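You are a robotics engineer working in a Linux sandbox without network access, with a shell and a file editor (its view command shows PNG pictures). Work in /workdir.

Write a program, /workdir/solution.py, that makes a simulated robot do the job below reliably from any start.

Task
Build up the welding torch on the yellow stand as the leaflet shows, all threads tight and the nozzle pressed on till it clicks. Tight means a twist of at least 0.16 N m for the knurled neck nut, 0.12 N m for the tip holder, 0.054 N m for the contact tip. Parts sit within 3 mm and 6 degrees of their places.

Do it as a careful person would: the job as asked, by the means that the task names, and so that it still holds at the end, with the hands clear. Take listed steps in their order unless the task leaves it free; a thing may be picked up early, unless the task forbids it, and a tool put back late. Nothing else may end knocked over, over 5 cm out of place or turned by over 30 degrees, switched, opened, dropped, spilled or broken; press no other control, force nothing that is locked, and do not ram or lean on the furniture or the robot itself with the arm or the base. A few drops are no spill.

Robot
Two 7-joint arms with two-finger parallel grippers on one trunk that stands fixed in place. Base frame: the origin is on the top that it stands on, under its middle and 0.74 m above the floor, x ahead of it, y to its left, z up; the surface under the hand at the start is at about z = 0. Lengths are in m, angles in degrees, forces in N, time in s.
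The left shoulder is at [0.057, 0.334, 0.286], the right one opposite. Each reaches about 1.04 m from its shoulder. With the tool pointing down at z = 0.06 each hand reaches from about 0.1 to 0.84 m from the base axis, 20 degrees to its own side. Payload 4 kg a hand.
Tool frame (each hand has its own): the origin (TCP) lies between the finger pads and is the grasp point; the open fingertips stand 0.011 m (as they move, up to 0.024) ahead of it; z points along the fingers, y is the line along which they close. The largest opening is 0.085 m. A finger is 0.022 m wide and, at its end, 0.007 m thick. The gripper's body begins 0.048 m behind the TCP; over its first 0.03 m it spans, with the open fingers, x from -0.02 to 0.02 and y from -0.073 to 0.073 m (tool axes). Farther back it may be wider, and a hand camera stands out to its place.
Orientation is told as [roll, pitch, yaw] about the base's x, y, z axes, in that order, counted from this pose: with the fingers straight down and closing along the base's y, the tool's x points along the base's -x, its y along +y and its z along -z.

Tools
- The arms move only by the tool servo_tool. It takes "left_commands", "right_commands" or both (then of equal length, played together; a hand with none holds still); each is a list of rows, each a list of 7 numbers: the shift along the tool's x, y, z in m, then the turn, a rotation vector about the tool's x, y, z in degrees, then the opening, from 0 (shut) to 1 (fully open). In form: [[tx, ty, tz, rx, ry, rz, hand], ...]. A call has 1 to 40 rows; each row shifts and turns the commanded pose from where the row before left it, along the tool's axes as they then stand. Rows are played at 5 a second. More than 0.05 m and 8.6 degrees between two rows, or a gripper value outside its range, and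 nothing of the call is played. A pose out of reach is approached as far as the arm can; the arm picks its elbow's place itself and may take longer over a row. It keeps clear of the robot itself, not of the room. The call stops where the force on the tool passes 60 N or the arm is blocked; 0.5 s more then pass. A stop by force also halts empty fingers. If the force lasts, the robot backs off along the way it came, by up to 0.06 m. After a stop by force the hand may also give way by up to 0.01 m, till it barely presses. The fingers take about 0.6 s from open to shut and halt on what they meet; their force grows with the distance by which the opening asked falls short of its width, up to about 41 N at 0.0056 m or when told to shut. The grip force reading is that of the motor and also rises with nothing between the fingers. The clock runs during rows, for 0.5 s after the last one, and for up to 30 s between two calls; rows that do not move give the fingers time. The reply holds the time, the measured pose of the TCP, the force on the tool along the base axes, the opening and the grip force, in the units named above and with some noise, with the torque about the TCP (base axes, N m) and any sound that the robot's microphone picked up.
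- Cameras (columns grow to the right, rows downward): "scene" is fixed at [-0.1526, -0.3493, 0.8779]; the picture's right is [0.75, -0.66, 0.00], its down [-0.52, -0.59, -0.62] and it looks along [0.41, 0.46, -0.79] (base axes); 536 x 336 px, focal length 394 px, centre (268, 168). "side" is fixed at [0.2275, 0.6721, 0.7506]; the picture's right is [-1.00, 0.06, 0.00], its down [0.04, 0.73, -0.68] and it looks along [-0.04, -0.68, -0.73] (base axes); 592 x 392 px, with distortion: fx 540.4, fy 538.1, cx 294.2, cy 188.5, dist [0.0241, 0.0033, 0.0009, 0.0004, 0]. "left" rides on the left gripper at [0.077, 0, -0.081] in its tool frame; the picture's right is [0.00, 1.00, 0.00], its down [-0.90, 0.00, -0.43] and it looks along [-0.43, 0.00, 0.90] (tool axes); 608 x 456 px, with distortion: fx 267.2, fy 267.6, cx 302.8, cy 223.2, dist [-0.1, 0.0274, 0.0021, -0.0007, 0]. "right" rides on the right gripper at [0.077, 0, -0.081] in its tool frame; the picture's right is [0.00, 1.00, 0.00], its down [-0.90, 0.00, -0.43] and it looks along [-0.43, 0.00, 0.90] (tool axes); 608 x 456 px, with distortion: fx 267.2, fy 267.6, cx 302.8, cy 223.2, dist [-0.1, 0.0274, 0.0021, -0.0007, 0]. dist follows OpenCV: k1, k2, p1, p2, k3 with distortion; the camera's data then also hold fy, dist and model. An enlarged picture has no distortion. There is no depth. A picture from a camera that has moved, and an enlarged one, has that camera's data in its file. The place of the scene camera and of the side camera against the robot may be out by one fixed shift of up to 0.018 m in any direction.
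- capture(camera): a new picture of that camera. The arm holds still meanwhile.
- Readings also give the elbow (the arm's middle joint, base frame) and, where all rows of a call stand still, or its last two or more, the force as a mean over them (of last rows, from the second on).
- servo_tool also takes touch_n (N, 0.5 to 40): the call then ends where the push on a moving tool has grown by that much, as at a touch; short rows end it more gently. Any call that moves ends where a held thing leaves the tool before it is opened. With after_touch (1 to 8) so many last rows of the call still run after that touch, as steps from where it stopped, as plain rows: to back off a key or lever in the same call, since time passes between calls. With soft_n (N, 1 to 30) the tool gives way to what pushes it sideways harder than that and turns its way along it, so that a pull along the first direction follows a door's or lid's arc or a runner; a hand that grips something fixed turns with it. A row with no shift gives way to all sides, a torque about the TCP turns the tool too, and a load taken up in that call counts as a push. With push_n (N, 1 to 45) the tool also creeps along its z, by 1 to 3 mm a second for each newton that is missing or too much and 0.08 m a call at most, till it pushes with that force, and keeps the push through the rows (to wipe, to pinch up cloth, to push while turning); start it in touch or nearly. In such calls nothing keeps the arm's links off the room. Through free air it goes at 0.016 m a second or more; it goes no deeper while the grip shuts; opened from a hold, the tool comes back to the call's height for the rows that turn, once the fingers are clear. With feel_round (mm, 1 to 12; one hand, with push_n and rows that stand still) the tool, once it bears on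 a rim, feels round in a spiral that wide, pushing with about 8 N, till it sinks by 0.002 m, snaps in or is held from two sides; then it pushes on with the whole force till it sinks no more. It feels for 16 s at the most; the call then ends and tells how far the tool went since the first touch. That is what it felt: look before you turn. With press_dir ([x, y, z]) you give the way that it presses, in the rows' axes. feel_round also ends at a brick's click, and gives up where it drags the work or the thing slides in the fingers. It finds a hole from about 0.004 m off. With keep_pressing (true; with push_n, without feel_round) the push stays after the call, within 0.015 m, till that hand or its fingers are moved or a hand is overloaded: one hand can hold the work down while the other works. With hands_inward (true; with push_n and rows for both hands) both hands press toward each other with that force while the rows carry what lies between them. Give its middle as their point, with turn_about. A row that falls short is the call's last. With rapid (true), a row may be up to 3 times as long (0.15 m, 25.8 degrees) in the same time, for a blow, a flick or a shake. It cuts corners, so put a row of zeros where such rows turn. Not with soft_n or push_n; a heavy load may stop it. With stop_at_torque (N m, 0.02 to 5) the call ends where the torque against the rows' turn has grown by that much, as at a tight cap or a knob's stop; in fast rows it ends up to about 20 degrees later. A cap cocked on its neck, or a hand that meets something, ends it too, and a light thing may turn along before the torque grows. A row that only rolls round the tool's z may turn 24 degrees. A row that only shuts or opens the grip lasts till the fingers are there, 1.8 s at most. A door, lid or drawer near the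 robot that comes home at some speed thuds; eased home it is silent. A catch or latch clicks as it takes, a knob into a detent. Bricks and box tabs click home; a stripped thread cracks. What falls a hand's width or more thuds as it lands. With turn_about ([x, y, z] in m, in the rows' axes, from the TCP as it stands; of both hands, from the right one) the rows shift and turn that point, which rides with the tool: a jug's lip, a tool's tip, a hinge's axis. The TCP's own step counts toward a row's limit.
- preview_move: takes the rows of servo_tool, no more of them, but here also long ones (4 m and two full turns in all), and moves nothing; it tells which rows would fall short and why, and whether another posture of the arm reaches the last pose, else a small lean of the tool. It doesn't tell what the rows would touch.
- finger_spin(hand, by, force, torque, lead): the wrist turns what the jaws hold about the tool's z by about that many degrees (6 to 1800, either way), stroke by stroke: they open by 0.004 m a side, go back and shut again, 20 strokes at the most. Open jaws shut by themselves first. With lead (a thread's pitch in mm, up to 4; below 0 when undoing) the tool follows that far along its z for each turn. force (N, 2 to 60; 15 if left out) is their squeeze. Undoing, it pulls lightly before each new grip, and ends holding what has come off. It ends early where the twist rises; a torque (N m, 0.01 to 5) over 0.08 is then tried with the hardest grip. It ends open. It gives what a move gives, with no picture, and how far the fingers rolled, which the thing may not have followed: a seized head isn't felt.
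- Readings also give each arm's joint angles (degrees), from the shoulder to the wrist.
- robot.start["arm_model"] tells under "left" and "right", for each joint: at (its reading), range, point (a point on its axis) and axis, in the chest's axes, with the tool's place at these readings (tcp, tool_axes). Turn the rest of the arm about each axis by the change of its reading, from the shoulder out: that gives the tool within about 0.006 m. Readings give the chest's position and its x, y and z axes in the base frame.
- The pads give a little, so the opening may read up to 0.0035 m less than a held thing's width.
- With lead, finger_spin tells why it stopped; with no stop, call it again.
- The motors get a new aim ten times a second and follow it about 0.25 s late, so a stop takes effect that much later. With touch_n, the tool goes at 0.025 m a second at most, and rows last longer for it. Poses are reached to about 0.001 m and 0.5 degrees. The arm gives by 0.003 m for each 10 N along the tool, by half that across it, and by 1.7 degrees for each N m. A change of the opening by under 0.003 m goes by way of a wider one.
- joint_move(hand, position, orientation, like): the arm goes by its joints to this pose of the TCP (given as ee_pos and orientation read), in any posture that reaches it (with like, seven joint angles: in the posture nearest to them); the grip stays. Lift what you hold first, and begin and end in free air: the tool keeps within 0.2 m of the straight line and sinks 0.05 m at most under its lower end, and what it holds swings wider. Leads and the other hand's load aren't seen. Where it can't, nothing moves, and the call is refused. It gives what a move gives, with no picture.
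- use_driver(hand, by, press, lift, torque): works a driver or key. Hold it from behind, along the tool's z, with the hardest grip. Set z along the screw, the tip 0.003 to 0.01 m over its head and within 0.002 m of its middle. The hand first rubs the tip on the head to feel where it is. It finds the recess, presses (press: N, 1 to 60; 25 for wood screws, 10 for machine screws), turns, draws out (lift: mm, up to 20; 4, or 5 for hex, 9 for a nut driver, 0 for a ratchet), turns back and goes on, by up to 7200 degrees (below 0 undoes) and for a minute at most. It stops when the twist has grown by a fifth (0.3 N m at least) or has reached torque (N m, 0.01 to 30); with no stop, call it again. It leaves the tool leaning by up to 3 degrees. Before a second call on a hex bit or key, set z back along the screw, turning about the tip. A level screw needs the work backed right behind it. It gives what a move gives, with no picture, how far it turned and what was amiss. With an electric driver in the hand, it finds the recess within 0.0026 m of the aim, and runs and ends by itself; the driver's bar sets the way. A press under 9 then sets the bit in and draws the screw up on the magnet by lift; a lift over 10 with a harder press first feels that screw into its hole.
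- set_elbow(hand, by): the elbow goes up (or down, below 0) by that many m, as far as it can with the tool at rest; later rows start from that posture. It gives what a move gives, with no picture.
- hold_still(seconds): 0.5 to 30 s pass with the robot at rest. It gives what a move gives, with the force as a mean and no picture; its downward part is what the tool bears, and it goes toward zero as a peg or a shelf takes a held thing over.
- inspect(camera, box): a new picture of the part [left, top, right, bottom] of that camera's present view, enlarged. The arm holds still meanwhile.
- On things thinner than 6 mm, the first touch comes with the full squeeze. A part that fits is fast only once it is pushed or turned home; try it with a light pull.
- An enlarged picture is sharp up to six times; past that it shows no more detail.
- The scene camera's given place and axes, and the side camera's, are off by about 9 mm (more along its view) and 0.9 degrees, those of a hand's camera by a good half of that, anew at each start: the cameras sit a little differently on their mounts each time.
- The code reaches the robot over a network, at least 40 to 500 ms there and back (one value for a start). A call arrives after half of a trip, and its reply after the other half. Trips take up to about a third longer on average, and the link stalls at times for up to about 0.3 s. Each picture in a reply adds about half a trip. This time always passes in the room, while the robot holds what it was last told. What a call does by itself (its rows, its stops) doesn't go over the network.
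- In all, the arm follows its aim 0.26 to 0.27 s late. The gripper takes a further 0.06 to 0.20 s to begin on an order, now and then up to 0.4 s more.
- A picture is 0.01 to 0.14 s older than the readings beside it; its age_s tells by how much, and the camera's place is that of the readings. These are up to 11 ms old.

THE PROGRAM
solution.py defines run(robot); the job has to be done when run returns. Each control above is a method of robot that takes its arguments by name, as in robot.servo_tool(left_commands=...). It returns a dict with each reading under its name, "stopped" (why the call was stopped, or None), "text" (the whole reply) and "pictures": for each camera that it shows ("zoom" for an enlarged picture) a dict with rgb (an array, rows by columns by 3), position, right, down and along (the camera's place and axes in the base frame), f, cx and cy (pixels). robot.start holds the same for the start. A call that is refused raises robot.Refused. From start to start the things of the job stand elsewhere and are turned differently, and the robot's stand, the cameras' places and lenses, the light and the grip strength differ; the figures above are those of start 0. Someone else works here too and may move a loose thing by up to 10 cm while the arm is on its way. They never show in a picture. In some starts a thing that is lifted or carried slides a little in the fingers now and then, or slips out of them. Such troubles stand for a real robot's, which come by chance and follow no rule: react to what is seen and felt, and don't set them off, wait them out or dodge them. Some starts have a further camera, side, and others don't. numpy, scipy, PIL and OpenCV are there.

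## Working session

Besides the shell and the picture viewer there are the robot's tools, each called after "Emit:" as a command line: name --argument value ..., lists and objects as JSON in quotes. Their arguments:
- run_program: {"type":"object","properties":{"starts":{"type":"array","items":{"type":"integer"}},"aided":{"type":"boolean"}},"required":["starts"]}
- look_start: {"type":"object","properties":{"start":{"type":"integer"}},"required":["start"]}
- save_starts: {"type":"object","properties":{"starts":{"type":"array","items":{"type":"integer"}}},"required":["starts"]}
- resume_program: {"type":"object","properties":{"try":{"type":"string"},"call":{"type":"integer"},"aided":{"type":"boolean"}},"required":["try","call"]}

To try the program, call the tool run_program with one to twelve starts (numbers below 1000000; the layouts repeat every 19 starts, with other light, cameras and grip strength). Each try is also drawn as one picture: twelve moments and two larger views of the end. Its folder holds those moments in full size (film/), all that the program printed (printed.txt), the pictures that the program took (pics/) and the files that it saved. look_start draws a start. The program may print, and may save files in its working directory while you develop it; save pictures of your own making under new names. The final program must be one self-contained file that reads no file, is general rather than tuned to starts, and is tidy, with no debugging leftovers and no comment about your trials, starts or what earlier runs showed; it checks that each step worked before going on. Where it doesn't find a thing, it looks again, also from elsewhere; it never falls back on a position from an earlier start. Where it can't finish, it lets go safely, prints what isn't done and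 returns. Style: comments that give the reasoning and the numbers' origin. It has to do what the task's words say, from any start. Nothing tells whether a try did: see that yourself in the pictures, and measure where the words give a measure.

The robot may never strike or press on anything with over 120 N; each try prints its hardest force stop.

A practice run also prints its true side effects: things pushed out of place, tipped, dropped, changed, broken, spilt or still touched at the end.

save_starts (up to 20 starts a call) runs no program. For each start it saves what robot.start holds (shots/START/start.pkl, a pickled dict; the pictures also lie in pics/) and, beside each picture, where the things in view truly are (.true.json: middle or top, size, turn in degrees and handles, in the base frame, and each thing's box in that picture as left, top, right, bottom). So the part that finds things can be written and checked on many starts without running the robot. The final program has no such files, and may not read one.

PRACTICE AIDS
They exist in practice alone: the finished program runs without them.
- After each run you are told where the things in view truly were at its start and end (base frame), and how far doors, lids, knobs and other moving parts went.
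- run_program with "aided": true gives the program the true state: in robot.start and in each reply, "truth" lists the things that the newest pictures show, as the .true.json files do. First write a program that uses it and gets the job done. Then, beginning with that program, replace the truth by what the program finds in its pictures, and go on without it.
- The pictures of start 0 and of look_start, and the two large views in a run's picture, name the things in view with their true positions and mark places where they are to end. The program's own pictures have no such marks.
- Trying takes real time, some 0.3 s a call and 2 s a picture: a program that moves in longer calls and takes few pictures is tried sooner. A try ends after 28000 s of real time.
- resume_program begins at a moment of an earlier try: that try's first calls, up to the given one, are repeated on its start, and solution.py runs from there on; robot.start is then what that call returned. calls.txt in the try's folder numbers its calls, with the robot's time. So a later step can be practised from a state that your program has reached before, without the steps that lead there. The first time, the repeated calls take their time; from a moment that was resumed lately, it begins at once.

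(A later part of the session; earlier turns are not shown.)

Emit:
run_program --starts '[1030,1031,1032,1033,1034,1035,1036,1037,1038,1039]'

```text
start 1030: the program ran to its end; ended at 987 s after 368 calls; force stops 0; side effects: none; picture: runs/046_start1030/film.png
truly, at the start (base frame, m): torch neck middle [0.247, -0.458, 0.065], turned -75.0 degrees; insulator middle [0.165, 0.314, 0.007], turned -51.0 degrees; gas diffuser middle [0.145, -0.214, 0.007], turned 69.0 degrees; knurled neck nut middle [0.079, -0.145, 0.01], turned 103.0 degrees; tip holder middle [0.267, -0.318, 0.014], turned 162.0 degrees; contact tip middle [0.319, -0.131, 0.016], turned 171.0 degrees; gas nozzle middle [0.218, -0.062, 0.034], turned 146.0 degrees; leaflet middle [0.463, -0.206, 0.133], turned -87.0 degrees; nylon block middle [0.239, -0.429, 0.012], turned -75.0 degrees
truly, at the end (base frame, m): torch neck middle [0.24, -0.14, 0.138], turned 88.0 degrees; insulator middle [0.24, -0.14, 0.179], turned -100.0 degrees; gas diffuser middle [0.24, -0.14, 0.205], turned 39.0 degrees; knurled neck nut middle [0.24, -0.14, 0.098], turned 94.0 degrees; tip holder middle [0.24, -0.14, 0.2], turned 174.0 degrees; contact tip middle [0.24, -0.14, 0.224], turned -165.0 degrees; gas nozzle middle [0.24, -0.14, 0.208], turned 97.0 degrees
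The torch neck is on.
The knurled neck nut has borne a twist of 0.23 N m.
The knurled neck nut is on.
The insulator is on.
The tip holder has borne a twist of 0.16 N m.
The tip holder is on.
The gas diffuser is on.
The contact tip has borne a twist of 0.08 N m.
The contact tip is on.
The gas nozzle is on.
The torch is built up.

start 1031: the program ran to its end; ended at 893 s after 333 calls; force stops 0; side effects: none; picture: runs/046_start1031/film.png
truly, at the start (base frame, m): torch neck middle [0.703, -0.017, 0.065], turned 10.0 degrees; insulator middle [0.103, -0.19, 0.007], turned -106.0 degrees; gas diffuser middle [0.335, -0.239, 0.007], turned 18.0 degrees; knurled neck nut middle [0.257, -0.147, 0.01], turned -156.0 degrees; tip holder middle [0.672, -0.186, 0.014], turned -135.0 degrees; contact tip middle [0.736, -0.191, 0.016], turned -109.0 degrees; gas nozzle middle [0.432, -0.014, 0.034], turned -65.0 degrees; leaflet middle [0.496, 0.221, 0.133], turned -1.0 degrees; nylon block middle [0.674, -0.022, 0.012], turned 10.0 degrees
truly, at the end (base frame, m): torch neck middle [0.44, -0.11, 0.138], turned -2.0 degrees; insulator middle [0.44, -0.11, 0.179], turned -60.0 degrees; gas diffuser middle [0.44, -0.11, 0.205], turned 36.0 degrees; knurled neck nut middle [0.44, -0.11, 0.098], turned 157.0 degrees; tip holder middle [0.44, -0.11, 0.2], turned 147.0 degrees; contact tip middle [0.44, -0.11, 0.224], turned 21.0 degrees; gas nozzle middle [0.44, -0.11, 0.208], turned -64.0 degrees; leaflet middle [0.496, 0.221, 0.133], turned -1.0 degrees
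The torch neck is on.
The knurled neck nut has borne a twist of 0.23 N m.
The knurled neck nut is on.
The insulator is on.
The tip holder has borne a twist of 0.16 N m.
The tip holder is on.
The gas diffuser is on.
The contact tip has borne a twist of 0.07 N m.
The contact tip is on.
The gas nozzle is on.
The torch is built up.

start 1032: the program ran to its end; ended at 907 s after 349 calls; force stops 0; side effects: none; picture: runs/046_start1032/film.png
truly, at the start (base frame, m): torch neck middle [0.229, -0.475, 0.065], turned -97.0 degrees; insulator middle [0.323, 0.284, 0.007], turned 74.0 degrees; gas diffuser middle [0.205, -0.265, 0.007], turned 13.0 degrees; knurled neck nut middle [0.367, -0.223, 0.01], turned 35.0 degrees; tip holder middle [0.309, -0.228, 0.014], turned 22.0 degrees; contact tip middle [0.343, -0.276, 0.016], turned -50.0 degrees; gas nozzle middle [0.104, 0.239, 0.034], turned 82.0 degrees; leaflet middle [0.592, -0.109, 0.133], turned -69.0 degrees; nylon block middle [0.233, -0.445, 0.012], turned -97.0 degrees
truly, at the end (base frame, m): torch neck middle [0.24, -0.14, 0.138], turned 88.0 degrees; insulator middle [0.24, -0.14, 0.179], turned -23.0 degrees; gas diffuser middle [0.24, -0.14, 0.205], turned 62.0 degrees; knurled neck nut middle [0.24, -0.14, 0.098], turned 42.0 degrees; tip holder middle [0.24, -0.14, 0.2], turned -19.0 degrees; contact tip middle [0.24, -0.14, 0.224], turned -42.0 degrees; gas nozzle middle [0.24, -0.14, 0.208], turned 167.0 degrees
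The torch neck is on.
The knurled neck nut has borne a twist of 0.23 N m.
The knurled neck nut is on.
The insulator: it slipped out of the fingers.
The insulator is on.
The tip holder has borne a twist of 0.19 N m.
The tip holder is on.
The gas diffuser is on.
The contact tip has borne a twist of 0.08 N m.
The contact tip is on.
The gas nozzle is on.
The torch is built up.

start 1033: the program ran to its end; ended at 927 s after 326 calls; force stops 0; side effects: none; picture: runs/046_start1033/film.png
truly, at the start (base frame, m): torch neck middle [0.312, -0.41, 0.065], turned -111.0 degrees; insulator middle [0.119, 0.111, 0.007], turned 124.0 degrees; gas diffuser middle [0.332, 0.087, 0.007], turned -103.0 degrees; knurled neck nut middle [0.166, 0.044, 0.01], turned 57.0 degrees; tip holder middle [0.137, -0.016, 0.014], turned -49.0 degrees; contact tip middle [0.247, -0.233, 0.016], turned -126.0 degrees; gas nozzle middle [0.262, 0.123, 0.034], turned -17.0 degrees; nylon block middle [0.323, -0.382, 0.012], turned -111.0 degrees; leaflet middle [0.548, -0.058, 0.133], turned -109.0 degrees
truly, at the end (base frame, m): torch neck middle [0.24, -0.14, 0.138], turned -92.0 degrees; insulator middle [0.24, -0.14, 0.179], turned 27.0 degrees; gas diffuser middle [0.24, -0.14, 0.205], turned -102.0 degrees; knurled neck nut middle [0.24, -0.14, 0.098], turned 97.0 degrees; contact tip middle [0.24, -0.14, 0.224], turned -155.0 degrees; gas nozzle middle [0.24, -0.14, 0.208], turned 88.0 degrees
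The torch neck is on.
The knurled neck nut has borne a twist of 0.24 N m.
The knurled neck nut is on.
The insulator is on.
The tip holder has borne a twist of 0.17 N m.
The tip holder is on.
The gas diffuser is on.
The contact tip has borne a twist of 0.10 N m.
The contact tip is on.
The gas nozzle is on.
The torch is built up.

start 1034: the program ran to its end; ended at 983 s after 417 calls; force stops 0; side effects: none; picture: runs/046_start1034/film.png
truly, at the start (base frame, m): torch neck middle [0.833, -0.206, 0.065], turned -36.0 degrees; insulator middle [0.222, -0.121, 0.007], turned 156.0 degrees; gas diffuser middle [0.387, -0.068, 0.007], turned 127.0 degrees; knurled neck nut middle [0.689, -0.151, 0.01], turned -157.0 degrees; tip holder middle [0.565, 0.003, 0.014], turned -130.0 degrees; contact tip middle [0.608, -0.004, 0.016], turned -96.0 degrees; gas nozzle middle [0.294, -0.056, 0.034], turned -132.0 degrees; leaflet middle [0.579, 0.178, 0.133], turned 1.0 degrees
truly, at the end (base frame, m): torch neck middle [0.54, -0.11, 0.138], turned -2.0 degrees; insulator middle [0.54, -0.11, 0.179], turned 89.0 degrees; gas diffuser middle [0.54, -0.11, 0.205], turned 123.0 degrees; knurled neck nut middle [0.54, -0.11, 0.098], turned 161.0 degrees; tip holder middle [0.54, -0.11, 0.2], turned -127.0 degrees; contact tip middle [0.54, -0.11, 0.224], turned -86.0 degrees; gas nozzle middle [0.54, -0.11, 0.208], turned 171.0 degrees
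The torch neck is on.
The knurled neck nut has borne a twist of 0.25 N m.
The knurled neck nut is on.
The insulator is on.
The tip holder has borne a twist of 0.19 N m.
The tip holder is on.
The gas diffuser is on.
The contact tip has borne a twist of 0.07 N m.
The contact tip is on.
The gas nozzle is on.
The torch is built up.

start 1035: the program ran to its end; ended at 973 s after 359 calls; force stops 0; side effects: none; picture: runs/046_start1035/film.png
truly, at the start (base frame, m): torch neck middle [0.835, -0.113, 0.065], turned -1.0 degrees; insulator middle [0.342, -0.008, 0.007], turned 158.0 degrees; gas diffuser middle [0.386, -0.313, 0.007], turned 79.0 degrees; knurled neck nut middle [0.297, -0.099, 0.01], turned -63.0 degrees; tip holder middle [0.606, -0.191, 0.014], turned 106.0 degrees; contact tip middle [0.852, -0.066, 0.005], turned 32.0 degrees; gas nozzle middle [0.208, -0.03, 0.034], turned 176.0 degrees; leaflet middle [0.451, 0.198, 0.133], turned -7.0 degrees; nylon block middle [0.805, -0.112, 0.012], turned -1.0 degrees
truly, at the end (base frame, m): torch neck middle [0.54, -0.11, 0.138], turned -2.0 degrees; insulator middle [0.54, -0.11, 0.179], turned 154.0 degrees; gas diffuser middle [0.54, -0.11, 0.205], turned 124.0 degrees; knurled neck nut middle [0.54, -0.11, 0.098], turned -113.0 degrees; tip holder middle [0.54, -0.11, 0.2], turned 147.0 degrees; contact tip middle [0.54, -0.11, 0.224], turned -92.0 degrees; gas nozzle middle [0.541, -0.11, 0.208], turned 121.0 degrees; leaflet middle [0.451, 0.198, 0.133], turned -7.0 degrees
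The torch neck is on.
The knurled neck nut has borne a twist of 0.20 N m.
The knurled neck nut is on.
The insulator is on.
The tip holder has borne a twist of 0.16 N m.
The tip holder is on.
The gas diffuser is on.
The contact tip has borne a twist of 0.08 N m.
The contact tip is on.
The gas nozzle is on.
The torch is built up.

start 1036: the program ran to its end; ended at 932 s after 328 calls; force stops 0; side effects: none; picture: runs/046_start1036/film.png
truly, at the start (base frame, m): torch neck middle [0.713, -0.175, 0.065], turned -9.0 degrees; insulator middle [0.052, -0.091, 0.007], turned -121.0 degrees; gas diffuser middle [0.537, -0.067, 0.007], turned 106.0 degrees; knurled neck nut middle [0.154, -0.213, 0.01], turned 23.0 degrees; tip holder middle [0.757, -0.251, 0.014], turned -90.0 degrees; contact tip middle [0.512, -0.051, 0.005], turned -127.0 degrees; gas nozzle middle [0.247, -0.094, 0.034], turned 162.0 degrees; leaflet middle [0.422, 0.238, 0.133], turned -17.0 degrees; nylon block middle [0.684, -0.17, 0.012], turned -9.0 degrees
truly, at the end (base frame, m): torch neck middle [0.44, -0.11, 0.138], turned -2.0 degrees; insulator middle [0.44, -0.11, 0.179], turned -62.0 degrees; gas diffuser middle [0.44, -0.11, 0.205], turned 76.0 degrees; knurled neck nut middle [0.44, -0.11, 0.098], turned -38.0 degrees; tip holder middle [0.44, -0.11, 0.2], turned -90.0 degrees; contact tip middle [0.44, -0.11, 0.224], turned 120.0 degrees; gas nozzle middle [0.441, -0.11, 0.208], turned -136.0 degrees; leaflet middle [0.422, 0.238, 0.133], turned -17.0 degrees
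The torch neck is on.
The knurled neck nut has borne a twist of 0.20 N m.
The knurled neck nut is on.
The insulator is on.
The tip holder has borne a twist of 0.17 N m.
The tip holder is on.
The gas diffuser is on.
The contact tip has borne a twist of 0.07 N m.
The contact tip is on.
The gas nozzle is on.
The torch is built up.

start 1037: the program ran to its end; ended at 1059 s after 400 calls; force stops 0; side effects: none; picture: runs/046_start1037/film.png
truly, at the start (base frame, m): torch neck middle [0.839, -0.009, 0.065], turned -33.0 degrees; insulator middle [0.239, -0.037, 0.007], turned 95.0 degrees; gas diffuser middle [0.387, 0.034, 0.007], turned 24.0 degrees; knurled neck nut middle [0.745, -0.116, 0.01], turned 22.0 degrees; tip holder middle [0.358, -0.076, 0.014], turned 127.0 degrees; contact tip middle [0.633, -0.064, 0.016], turned -2.0 degrees; gas nozzle middle [0.074, -0.07, 0.034], turned -21.0 degrees; leaflet middle [0.457, 0.193, 0.133], turned 2.0 degrees
truly, at the end (base frame, m): torch neck middle [0.54, -0.11, 0.138], turned -2.0 degrees; insulator middle [0.54, -0.11, 0.179], turned -171.0 degrees; gas diffuser middle [0.54, -0.11, 0.205], turned 11.0 degrees; knurled neck nut middle [0.54, -0.11, 0.098], turned 68.0 degrees; tip holder middle [0.54, -0.11, 0.2], turned 110.0 degrees; contact tip middle [0.54, -0.11, 0.224], turned 8.0 degrees; gas nozzle middle [0.54, -0.11, 0.208], turned 48.0 degrees; leaflet middle [0.457, 0.193, 0.133], turned 2.0 degrees
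The torch neck is on.
The knurled neck nut has borne a twist of 0.23 N m.
The knurled neck nut is on.
The insulator is on.
The tip holder has borne a twist of 0.17 N m.
The tip holder is on.
The gas diffuser is on.
The contact tip has borne a twist of 0.07 N m.
The contact tip is on.
The gas nozzle: it slipped out of the fingers.
The gas nozzle is on.
The torch is built up.

start 1038: the program ran to its end; ended at 953 s after 344 calls; force stops 0; side effects: none; picture: runs/046_start1038/film.png
truly, at the start (base frame, m): torch neck middle [0.213, -0.487, 0.065], turned -115.0 degrees; insulator middle [0.342, 0.026, 0.007], turned -74.0 degrees; gas diffuser middle [0.098, 0.145, 0.007], turned 27.0 degrees; knurled neck nut middle [0.185, 0.257, 0.01], turned -110.0 degrees; tip holder middle [0.244, -0.325, 0.014], turned -70.0 degrees; contact tip middle [0.167, -0.3, 0.016], turned 40.0 degrees; gas nozzle middle [0.216, 0.119, 0.034], turned 8.0 degrees; leaflet middle [0.482, -0.247, 0.133], turned -79.0 degrees; nylon block middle [0.226, -0.46, 0.012], turned -115.0 degrees
truly, at the end (base frame, m): torch neck middle [0.24, -0.14, 0.138], turned -92.0 degrees; insulator middle [0.24, -0.14, 0.179], turned -77.0 degrees; gas diffuser middle [0.24, -0.14, 0.205], turned -85.0 degrees; knurled neck nut middle [0.24, -0.14, 0.098], turned -31.0 degrees; tip holder middle [0.24, -0.14, 0.2], turned -62.0 degrees; contact tip middle [0.24, -0.14, 0.224], turned 87.0 degrees; gas nozzle middle [0.241, -0.14, 0.208], turned -89.0 degrees
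The torch neck is on.
The knurled neck nut has borne a twist of 0.26 N m.
The knurled neck nut is on.
The insulator is on.
The tip holder has borne a twist of 0.16 N m.
The tip holder is on.
The gas diffuser is on.
The contact tip has borne a twist of 0.07 N m.
The contact tip is on.
The gas nozzle is on.
The torch is built up.

start 1039: the program ran to its end; ended at 912 s after 337 calls; force stops 0; side effects: none; picture: runs/046_start1039/film.png
truly, at the start (base frame, m): torch neck middle [0.722, -0.056, 0.065], turned 11.0 degrees; insulator middle [0.259, -0.119, 0.007], turned -32.0 degrees; gas diffuser middle [0.293, -0.004, 0.007], turned -17.0 degrees; knurled neck nut middle [0.172, -0.165, 0.01], turned -135.0 degrees; tip holder middle [0.539, -0.27, 0.014], turned 104.0 degrees; contact tip middle [0.825, -0.078, 0.016], turned -102.0 degrees; gas nozzle middle [0.211, -0.25, 0.034], turned -21.0 degrees; leaflet middle [0.531, 0.192, 0.133], turned 11.0 degrees; nylon block middle [0.693, -0.062, 0.012], turned 11.0 degrees
truly, at the end (base frame, m): torch neck middle [0.44, -0.11, 0.138], turned -2.0 degrees; insulator middle [0.44, -0.11, 0.179], turned 8.0 degrees; gas diffuser middle [0.44, -0.11, 0.205], turned -12.0 degrees; knurled neck nut middle [0.44, -0.11, 0.098], turned -65.0 degrees; tip holder middle [0.44, -0.11, 0.2], turned 159.0 degrees; contact tip middle [0.44, -0.11, 0.224], turned -63.0 degrees; gas nozzle middle [0.44, -0.11, 0.208], turned 76.0 degrees; leaflet middle [0.531, 0.192, 0.133], turned 11.0 degrees
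The torch neck is on.
The knurled neck nut has borne a twist of 0.20 N m.
The knurled neck nut is on.
The insulator is on.
The tip holder has borne a twist of 0.19 N m.
The tip holder is on.
The gas diffuser is on.
The contact tip has borne a twist of 0.10 N m.
The contact tip is on.
The gas nozzle is on.
The torch is built up.
```

Emit:
run_program --starts '[1040,1041,1042,1043,1044,1045,1046,1047,1048,1049]'

```text
start 1040: the program ran to its end; ended at 896 s after 340 calls; force stops 0; side effects: none; picture: runs/047_start1040/film.png
truly, at the start (base frame, m): torch neck middle [0.885, -0.151, 0.065], turned 22.0 degrees; insulator middle [0.399, -0.139, 0.007], turned -7.0 degrees; gas diffuser middle [0.573, -0.015, 0.007], turned 73.0 degrees; knurled neck nut middle [0.736, -0.087, 0.01], turned -160.0 degrees; tip holder middle [0.44, -0.064, 0.014], turned -161.0 degrees; contact tip middle [0.864, -0.201, 0.016], turned 38.0 degrees; gas nozzle middle [0.267, -0.173, 0.034], turned 93.0 degrees; leaflet middle [0.532, 0.238, 0.133], turned 5.0 degrees
truly, at the end (base frame, m): torch neck middle [0.54, -0.11, 0.138], turned -2.0 degrees; insulator middle [0.54, -0.109, 0.179], turned -132.0 degrees; gas diffuser middle [0.54, -0.11, 0.205], turned 101.0 degrees; knurled neck nut middle [0.54, -0.11, 0.098], turned -150.0 degrees; tip holder middle [0.54, -0.11, 0.2], turned 176.0 degrees; contact tip middle [0.54, -0.11, 0.224], turned 81.0 degrees; gas nozzle middle [0.54, -0.11, 0.208], turned 97.0 degrees; leaflet middle [0.532, 0.238, 0.133], turned 5.0 degrees
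The torch neck is on.
The knurled neck nut has borne a twist of 0.22 N m.
The knurled neck nut is on.
The insulator is on.
The tip holder has borne a twist of 0.18 N m.
The tip holder is on.
The gas diffuser is on.
The contact tip has borne a twist of 0.10 N m.
The contact tip is on.
The gas nozzle is on.
The torch is built up.

start 1041: the program ran to its end; ended at 925 s after 324 calls; force stops 0; side effects: none; picture: runs/047_start1041/film.png
truly, at the start (base frame, m): torch neck middle [0.315, -0.315, 0.065], turned -71.0 degrees; insulator middle [0.211, 0.27, 0.007], turned 123.0 degrees; gas diffuser middle [0.154, 0.138, 0.007], turned 79.0 degrees; knurled neck nut middle [0.228, 0.117, 0.01], turned 38.0 degrees; tip holder middle [0.213, 0.055, 0.014], turned 68.0 degrees; contact tip middle [0.114, -0.167, 0.016], turned -55.0 degrees; gas nozzle middle [0.239, 0.335, 0.034], turned 14.0 degrees; leaflet middle [0.523, -0.013, 0.133], turned -78.0 degrees; nylon block middle [0.305, -0.287, 0.012], turned -71.0 degrees
truly, at the end (base frame, m): torch neck middle [0.19, -0.04, 0.138], turned -92.0 degrees; insulator middle [0.19, -0.04, 0.179], turned 133.0 degrees; gas diffuser middle [0.19, -0.04, 0.205], turned 0.0 degrees; knurled neck nut middle [0.19, -0.04, 0.098], turned 18.0 degrees; tip holder middle [0.19, -0.04, 0.2], turned 43.0 degrees; contact tip middle [0.19, -0.04, 0.224], turned 20.0 degrees; gas nozzle middle [0.19, -0.04, 0.208], turned -136.0 degrees
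The torch neck is on.
The knurled neck nut has borne a twist of 0.21 N m.
The knurled neck nut is on.
The insulator is on.
The tip holder has borne a twist of 0.19 N m.
The tip holder is on.
The gas diffuser is on.
The contact tip has borne a twist of 0.10 N m.
The contact tip is on.
The gas nozzle is on.
The torch is built up.

start 1042: the program ran to its end; ended at 1057 s after 347 calls; force stops 0; side effects: none; picture: runs/047_start1042/film.png
truly, at the start (base frame, m): torch neck middle [0.291, -0.529, 0.065], turned -106.0 degrees; insulator middle [0.086, 0.1, 0.007], turned 55.0 degrees; gas diffuser middle [0.254, 0.162, 0.007], turned 42.0 degrees; knurled neck nut middle [0.316, 0.138, 0.01], turned 145.0 degrees; tip holder middle [0.271, -0.296, 0.014], turned -58.0 degrees; contact tip middle [0.2, -0.345, 0.016], turned 160.0 degrees; gas nozzle middle [0.281, -0.031, 0.034], turned -81.0 degrees; leaflet middle [0.5, -0.126, 0.133], turned -100.0 degrees; nylon block middle [0.3, -0.5, 0.012], turned -106.0 degrees
truly, at the end (base frame, m): torch neck middle [0.24, -0.14, 0.138], turned 88.0 degrees; insulator middle [0.24, -0.141, 0.179], turned 62.0 degrees; gas diffuser middle [0.24, -0.14, 0.205], turned 38.0 degrees; knurled neck nut middle [0.24, -0.14, 0.098], turned 65.0 degrees; tip holder middle [0.24, -0.14, 0.2], turned 148.0 degrees; contact tip middle [0.24, -0.14, 0.224], turned -61.0 degrees; gas nozzle middle [0.24, -0.14, 0.208], turned -137.0 degrees
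The torch neck is on.
The knurled neck nut has borne a twist of 0.21 N m.
The knurled neck nut is on.
The insulator is on.
The tip holder has borne a twist of 0.21 N m.
The tip holder is on.
The gas diffuser is on.
The contact tip has borne a twist of 0.07 N m.
The contact tip is on.
The gas nozzle: it did not click.
The gas nozzle is on.
The torch is built up.

start 1043: the program ran to its end; ended at 826 s after 316 calls; force stops 0; side effects: none; picture: runs/047_start1043/film.png
truly, at the start (base frame, m): torch neck middle [0.334, 0.268, 0.065], turned 153.0 degrees; insulator middle [0.553, 0.203, 0.007], turned -50.0 degrees; gas diffuser middle [0.665, 0.313, 0.007], turned -169.0 degrees; knurled neck nut middle [0.824, 0.159, 0.01], turned -19.0 degrees; tip holder middle [0.4, 0.105, 0.014], turned 132.0 degrees; contact tip middle [0.417, 0.043, 0.016], turned -86.0 degrees; gas nozzle middle [0.7, 0.066, 0.034], turned 85.0 degrees; nylon block middle [0.361, 0.255, 0.012], turned 153.0 degrees; leaflet middle [0.663, -0.145, 0.133], turned 177.0 degrees
truly, at the end (base frame, m): torch neck middle [0.56, 0.11, 0.138], turned 178.0 degrees; insulator middle [0.56, 0.11, 0.179], turned -65.0 degrees; gas diffuser middle [0.56, 0.11, 0.205], turned 170.0 degrees; knurled neck nut middle [0.56, 0.11, 0.098], turned -68.0 degrees; tip holder middle [0.56, 0.11, 0.2], turned 118.0 degrees; contact tip middle [0.56, 0.11, 0.224], turned -81.0 degrees; gas nozzle middle [0.56, 0.11, 0.208], turned -178.0 degrees
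The torch neck is on.
The knurled neck nut has borne a twist of 0.21 N m.
The knurled neck nut is on.
The insulator is on.
The tip holder has borne a twist of 0.19 N m.
The tip holder is on.
The gas diffuser is on.
The contact tip has borne a twist of 0.07 N m.
The contact tip is on.
The gas nozzle is on.
The torch is built up.

start 1044: the program ran to its end; ended at 1081 s after 384 calls; force stops 0; side effects: none; picture: runs/047_start1044/film.png
truly, at the start (base frame, m): torch neck middle [0.885, -0.194, 0.065], turned 6.0 degrees; insulator middle [0.308, -0.204, 0.007], turned -165.0 degrees; gas diffuser middle [0.105, -0.097, 0.007], turned 23.0 degrees; knurled neck nut middle [0.67, -0.009, 0.01], turned 75.0 degrees; tip holder middle [0.63, -0.085, 0.014], turned -78.0 degrees; contact tip middle [0.918, -0.027, 0.016], turned 124.0 degrees; gas nozzle middle [0.339, -0.111, 0.034], turned -90.0 degrees; leaflet middle [0.65, 0.163, 0.133], turned 9.0 degrees
truly, at the end (base frame, m): torch neck middle [0.54, -0.11, 0.138], turned -2.0 degrees; insulator middle [0.54, -0.11, 0.179], turned 91.0 degrees; gas diffuser middle [0.54, -0.11, 0.205], turned -33.0 degrees; knurled neck nut middle [0.54, -0.11, 0.098], turned 76.0 degrees; tip holder middle [0.54, -0.11, 0.2], turned -109.0 degrees; contact tip middle [0.54, -0.11, 0.224], turned -160.0 degrees; gas nozzle middle [0.54, -0.11, 0.208], turned 118.0 degrees
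The torch neck is on.
The knurled neck nut has borne a twist of 0.21 N m.
The knurled neck nut is on.
The insulator: it slipped out of the fingers.
The insulator is on.
The tip holder has borne a twist of 0.18 N m.
The tip holder is on.
The gas diffuser is on.
The contact tip has borne a twist of 0.07 N m.
The contact tip is on.
The gas nozzle: it slipped out of the fingers.
The gas nozzle is on.
The torch is built up.

start 1045: the program ran to its end; ended at 1004 s after 400 calls; force stops 0; side effects: none; picture: runs/047_start1045/film.png
truly, at the start (base frame, m): torch neck middle [0.256, -0.318, 0.065], turned -115.0 degrees; insulator middle [0.236, 0.143, 0.007], turned -139.0 degrees; gas diffuser middle [0.259, 0.243, 0.007], turned 4.0 degrees; knurled neck nut middle [0.28, -0.098, 0.01], turned 39.0 degrees; tip holder middle [0.207, -0.145, 0.014], turned -62.0 degrees; contact tip middle [0.191, -0.076, 0.026], turned 65.0 degrees; gas nozzle middle [0.206, 0.286, 0.034], turned -100.0 degrees; leaflet middle [0.537, 0.029, 0.133], turned -108.0 degrees; nylon block middle [0.269, -0.291, 0.012], turned -115.0 degrees
truly, at the end (base frame, m): torch neck middle [0.19, -0.04, 0.138], turned -92.0 degrees; insulator middle [0.19, -0.04, 0.179], turned 173.0 degrees; gas diffuser middle [0.19, -0.04, 0.205], turned -23.0 degrees; knurled neck nut middle [0.19, -0.04, 0.098], turned 49.0 degrees; tip holder middle [0.19, -0.04, 0.2], turned 27.0 degrees; contact tip middle [0.19, -0.04, 0.224], turned 99.0 degrees; gas nozzle middle [0.19, -0.04, 0.208], turned -57.0 degrees
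The torch neck is on.
The knurled neck nut has borne a twist of 0.23 N m.
The knurled neck nut is on.
The insulator is on.
The tip holder has borne a twist of 0.18 N m.
The tip holder is on.
The gas diffuser is on.
The contact tip has borne a twist of 0.08 N m.
The contact tip is on.
The gas nozzle is on.
The torch is built up.

start 1046: the program ran to its end; ended at 917 s after 351 calls; force stops 0; side effects: none; picture: runs/047_start1046/film.png
truly, at the start (base frame, m): torch neck middle [0.268, -0.299, 0.065], turned -56.0 degrees; insulator middle [0.351, 0.323, 0.007], turned 93.0 degrees; gas diffuser middle [0.099, -0.149, 0.007], turned -76.0 degrees; knurled neck nut middle [0.279, 0.191, 0.01], turned 56.0 degrees; tip holder middle [0.423, -0.36, 0.014], turned -38.0 degrees; contact tip middle [0.18, -0.51, 0.016], turned -113.0 degrees; gas nozzle middle [0.246, -0.015, 0.034], turned -68.0 degrees; leaflet middle [0.523, 0.02, 0.133], turned -71.0 degrees; nylon block middle [0.251, -0.274, 0.012], turned -56.0 degrees
truly, at the end (base frame, m): torch neck middle [0.24, -0.09, 0.138], turned -92.0 degrees; insulator middle [0.24, -0.091, 0.179], turned 104.0 degrees; gas diffuser middle [0.24, -0.09, 0.205], turned -92.0 degrees; knurled neck nut middle [0.24, -0.09, 0.098], turned 37.0 degrees; tip holder middle [0.24, -0.09, 0.2], turned -18.0 degrees; contact tip middle [0.24, -0.09, 0.224], turned 17.0 degrees; gas nozzle middle [0.24, -0.09, 0.208], turned -103.0 degrees
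The torch neck is on.
The knurled neck nut has borne a twist of 0.22 N m.
The knurled neck nut is on.
The insulator is on.
The tip holder has borne a twist of 0.17 N m.
The tip holder is on.
The gas diffuser is on.
The contact tip has borne a twist of 0.12 N m.
The contact tip is on.
The gas nozzle is on.
The torch is built up.

start 1047: the program ran to its end; ended at 914 s after 335 calls; force stops 0; side effects: none; picture: runs/047_start1047/film.png
truly, at the start (base frame, m): torch neck middle [0.689, -0.104, 0.065], turned 7.0 degrees; insulator middle [0.282, -0.137, 0.007], turned -116.0 degrees; gas diffuser middle [0.224, -0.041, 0.007], turned 152.0 degrees; knurled neck nut middle [0.202, -0.266, 0.01], turned -85.0 degrees; tip holder middle [0.612, 0.046, 0.014], turned 160.0 degrees; contact tip middle [0.445, -0.145, 0.026], turned -161.0 degrees; gas nozzle middle [0.287, -0.074, 0.034], turned -143.0 degrees; leaflet middle [0.506, 0.246, 0.133], turned -11.0 degrees; nylon block middle [0.659, -0.108, 0.012], turned 7.0 degrees
truly, at the end (base frame, m): torch neck middle [0.44, -0.11, 0.138], turned -2.0 degrees; insulator middle [0.44, -0.11, 0.179], turned -13.0 degrees; gas diffuser middle [0.44, -0.109, 0.205], turned -104.0 degrees; knurled neck nut middle [0.44, -0.11, 0.098], turned -140.0 degrees; tip holder middle [0.44, -0.11, 0.2], turned 118.0 degrees; contact tip middle [0.44, -0.11, 0.224], turned -139.0 degrees; gas nozzle middle [0.44, -0.11, 0.208], turned 67.0 degrees; leaflet middle [0.506, 0.246, 0.133], turned -11.0 degrees
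The torch neck is on.
The knurled neck nut has borne a twist of 0.21 N m.
The knurled neck nut is on.
The insulator is on.
The tip holder has borne a twist of 0.17 N m.
The tip holder is on.
The gas diffuser is on.
The contact tip has borne a twist of 0.09 N m.
The contact tip is on.
The gas nozzle is on.
The torch is built up.

start 1048: the program ran to its end; ended at 1026 s after 335 calls; force stops 0; side effects: none; picture: runs/047_start1048/film.png
truly, at the start (base frame, m): torch neck middle [0.299, -0.461, 0.065], turned -68.0 degrees; insulator middle [0.289, 0.156, 0.007], turned 153.0 degrees; gas diffuser middle [0.049, 0.178, 0.007], turned 74.0 degrees; knurled neck nut middle [0.066, -0.173, 0.01], turned -143.0 degrees; tip holder middle [0.279, 0.016, 0.014], turned -80.0 degrees; contact tip middle [0.255, -0.542, 0.016], turned 131.0 degrees; gas nozzle middle [0.357, -0.044, 0.034], turned 57.0 degrees; leaflet middle [0.544, -0.239, 0.133], turned -106.0 degrees; nylon block middle [0.287, -0.433, 0.012], turned -68.0 degrees
truly, at the end (base frame, m): torch neck middle [0.19, -0.14, 0.138], turned 88.0 degrees; insulator middle [0.19, -0.14, 0.179], turned -62.0 degrees; gas diffuser middle [0.19, -0.14, 0.205], turned 78.0 degrees; knurled neck nut middle [0.19, -0.14, 0.098], turned 155.0 degrees; tip holder middle [0.19, -0.14, 0.2], turned -111.0 degrees; contact tip middle [0.19, -0.14, 0.224], turned 131.0 degrees; gas nozzle middle [0.19, -0.14, 0.208], turned -180.0 degrees
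The torch neck is on.
The knurled neck nut has borne a twist of 0.19 N m.
The knurled neck nut is on.
The insulator is on.
The tip holder has borne a twist of 0.17 N m.
The tip holder is on.
The gas diffuser is on.
The contact tip has borne a twist of 0.10 N m.
The contact tip is on.
The gas nozzle is on.
The torch is built up.

start 1049: the program ran to its end; ended at 1127 s after 390 calls; force stops 0; side effects: none; picture: runs/047_start1049/film.png
truly, at the start (base frame, m): torch neck middle [0.247, -0.458, 0.065], turned -75.0 degrees; insulator middle [0.165, 0.314, 0.007], turned -51.0 degrees; gas diffuser middle [0.145, -0.214, 0.007], turned 69.0 degrees; knurled neck nut middle [0.079, -0.145, 0.01], turned 103.0 degrees; tip holder middle [0.267, -0.318, 0.014], turned 162.0 degrees; contact tip middle [0.319, -0.131, 0.016], turned 171.0 degrees; gas nozzle middle [0.218, -0.062, 0.034], turned 146.0 degrees; leaflet middle [0.463, -0.206, 0.133], turned -87.0 degrees; nylon block middle [0.239, -0.429, 0.012], turned -75.0 degrees
truly, at the end (base frame, m): torch neck middle [0.24, -0.14, 0.138], turned 88.0 degrees; insulator middle [0.241, -0.14, 0.179], turned -64.0 degrees; gas diffuser middle [0.24, -0.14, 0.205], turned 64.0 degrees; knurled neck nut middle [0.24, -0.14, 0.098], turned 100.0 degrees; tip holder middle [0.24, -0.14, 0.2], turned 146.0 degrees; contact tip middle [0.24, -0.14, 0.224], turned -167.0 degrees; gas nozzle middle [0.24, -0.14, 0.208], turned 161.0 degrees
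The torch neck is on.
The knurled neck nut has borne a twist of 0.20 N m.
The knurled neck nut is on.
The insulator is on.
The tip holder has borne a twist of 0.18 N m.
The tip holder is on.
The gas diffuser is on.
The contact tip: it slipped out of the fingers.
The contact tip has borne a twist of 0.10 N m.
The contact tip is on.
The gas nozzle: it slipped out of the fingers.
The gas nozzle is on.
The torch is built up.
```

```bash
cd /workdir; cmp solution.py dev/final_v2.py && cmp solution.py runs/047_start1049/solution.py && echo same; grep -h "slipped\|click\|closed\|stopped" runs/04[67]*/printed.txt | sort | uniq -c; grep -l slipped runs/04[67]*/printed.txt | wc -l; python - <<'P'
import cv2,glob,numpy as np
ims=[]
for f in sorted(glob.glob('/workdir/runs/04[67]_start*/film.png')):
    im=cv2.resize(cv2.imread(f)[400:600,960:1280],(384,240)); cv2.putText(im,f.split('start')[1][:4],(320,20),0,.6,(0,255,255),2); ims.append(im)
cv2.imwrite('/workdir/dev/m.png',np.vstack([np.hstack(ims[i:i+4]) for i in range(0,20,4)]))
P
```

```text
same
      1 The contact tip: it slipped out of the fingers.
      1 The gas nozzle: it did not click.
      3 The gas nozzle: it slipped out of the fingers.
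      2 The insulator: it slipped out of the fingers.
4
```

View /workdir/dev/m.png

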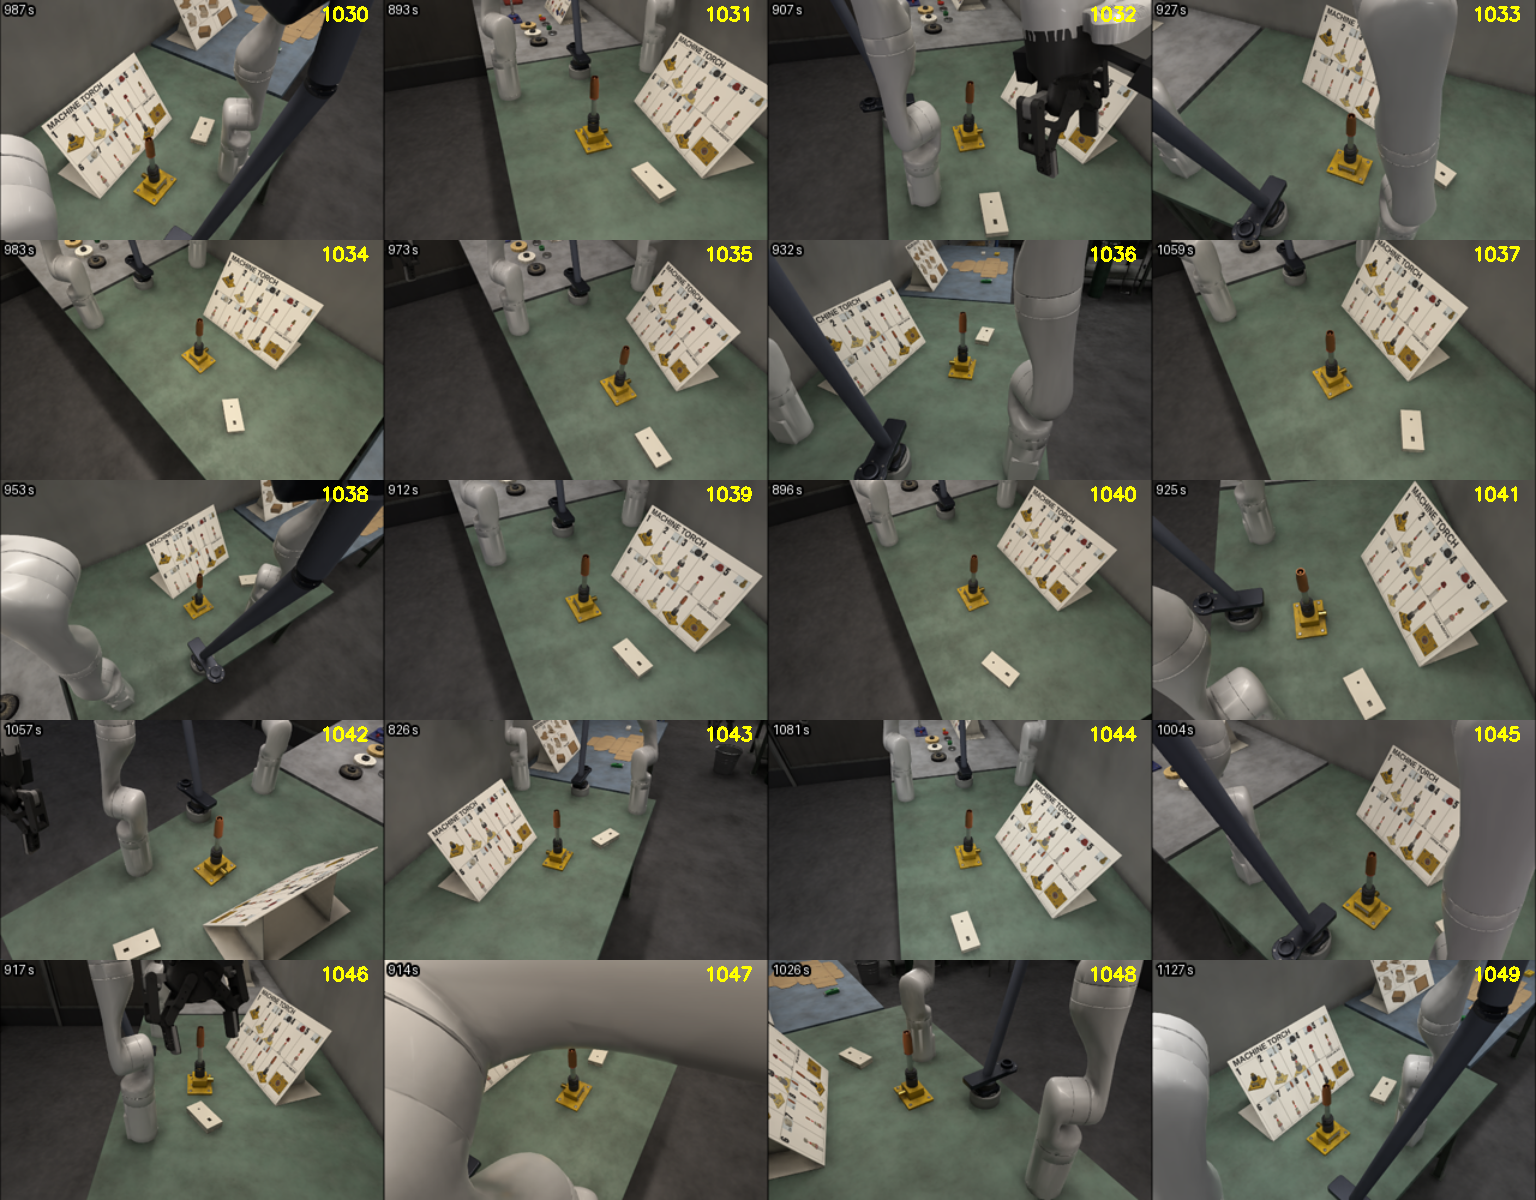

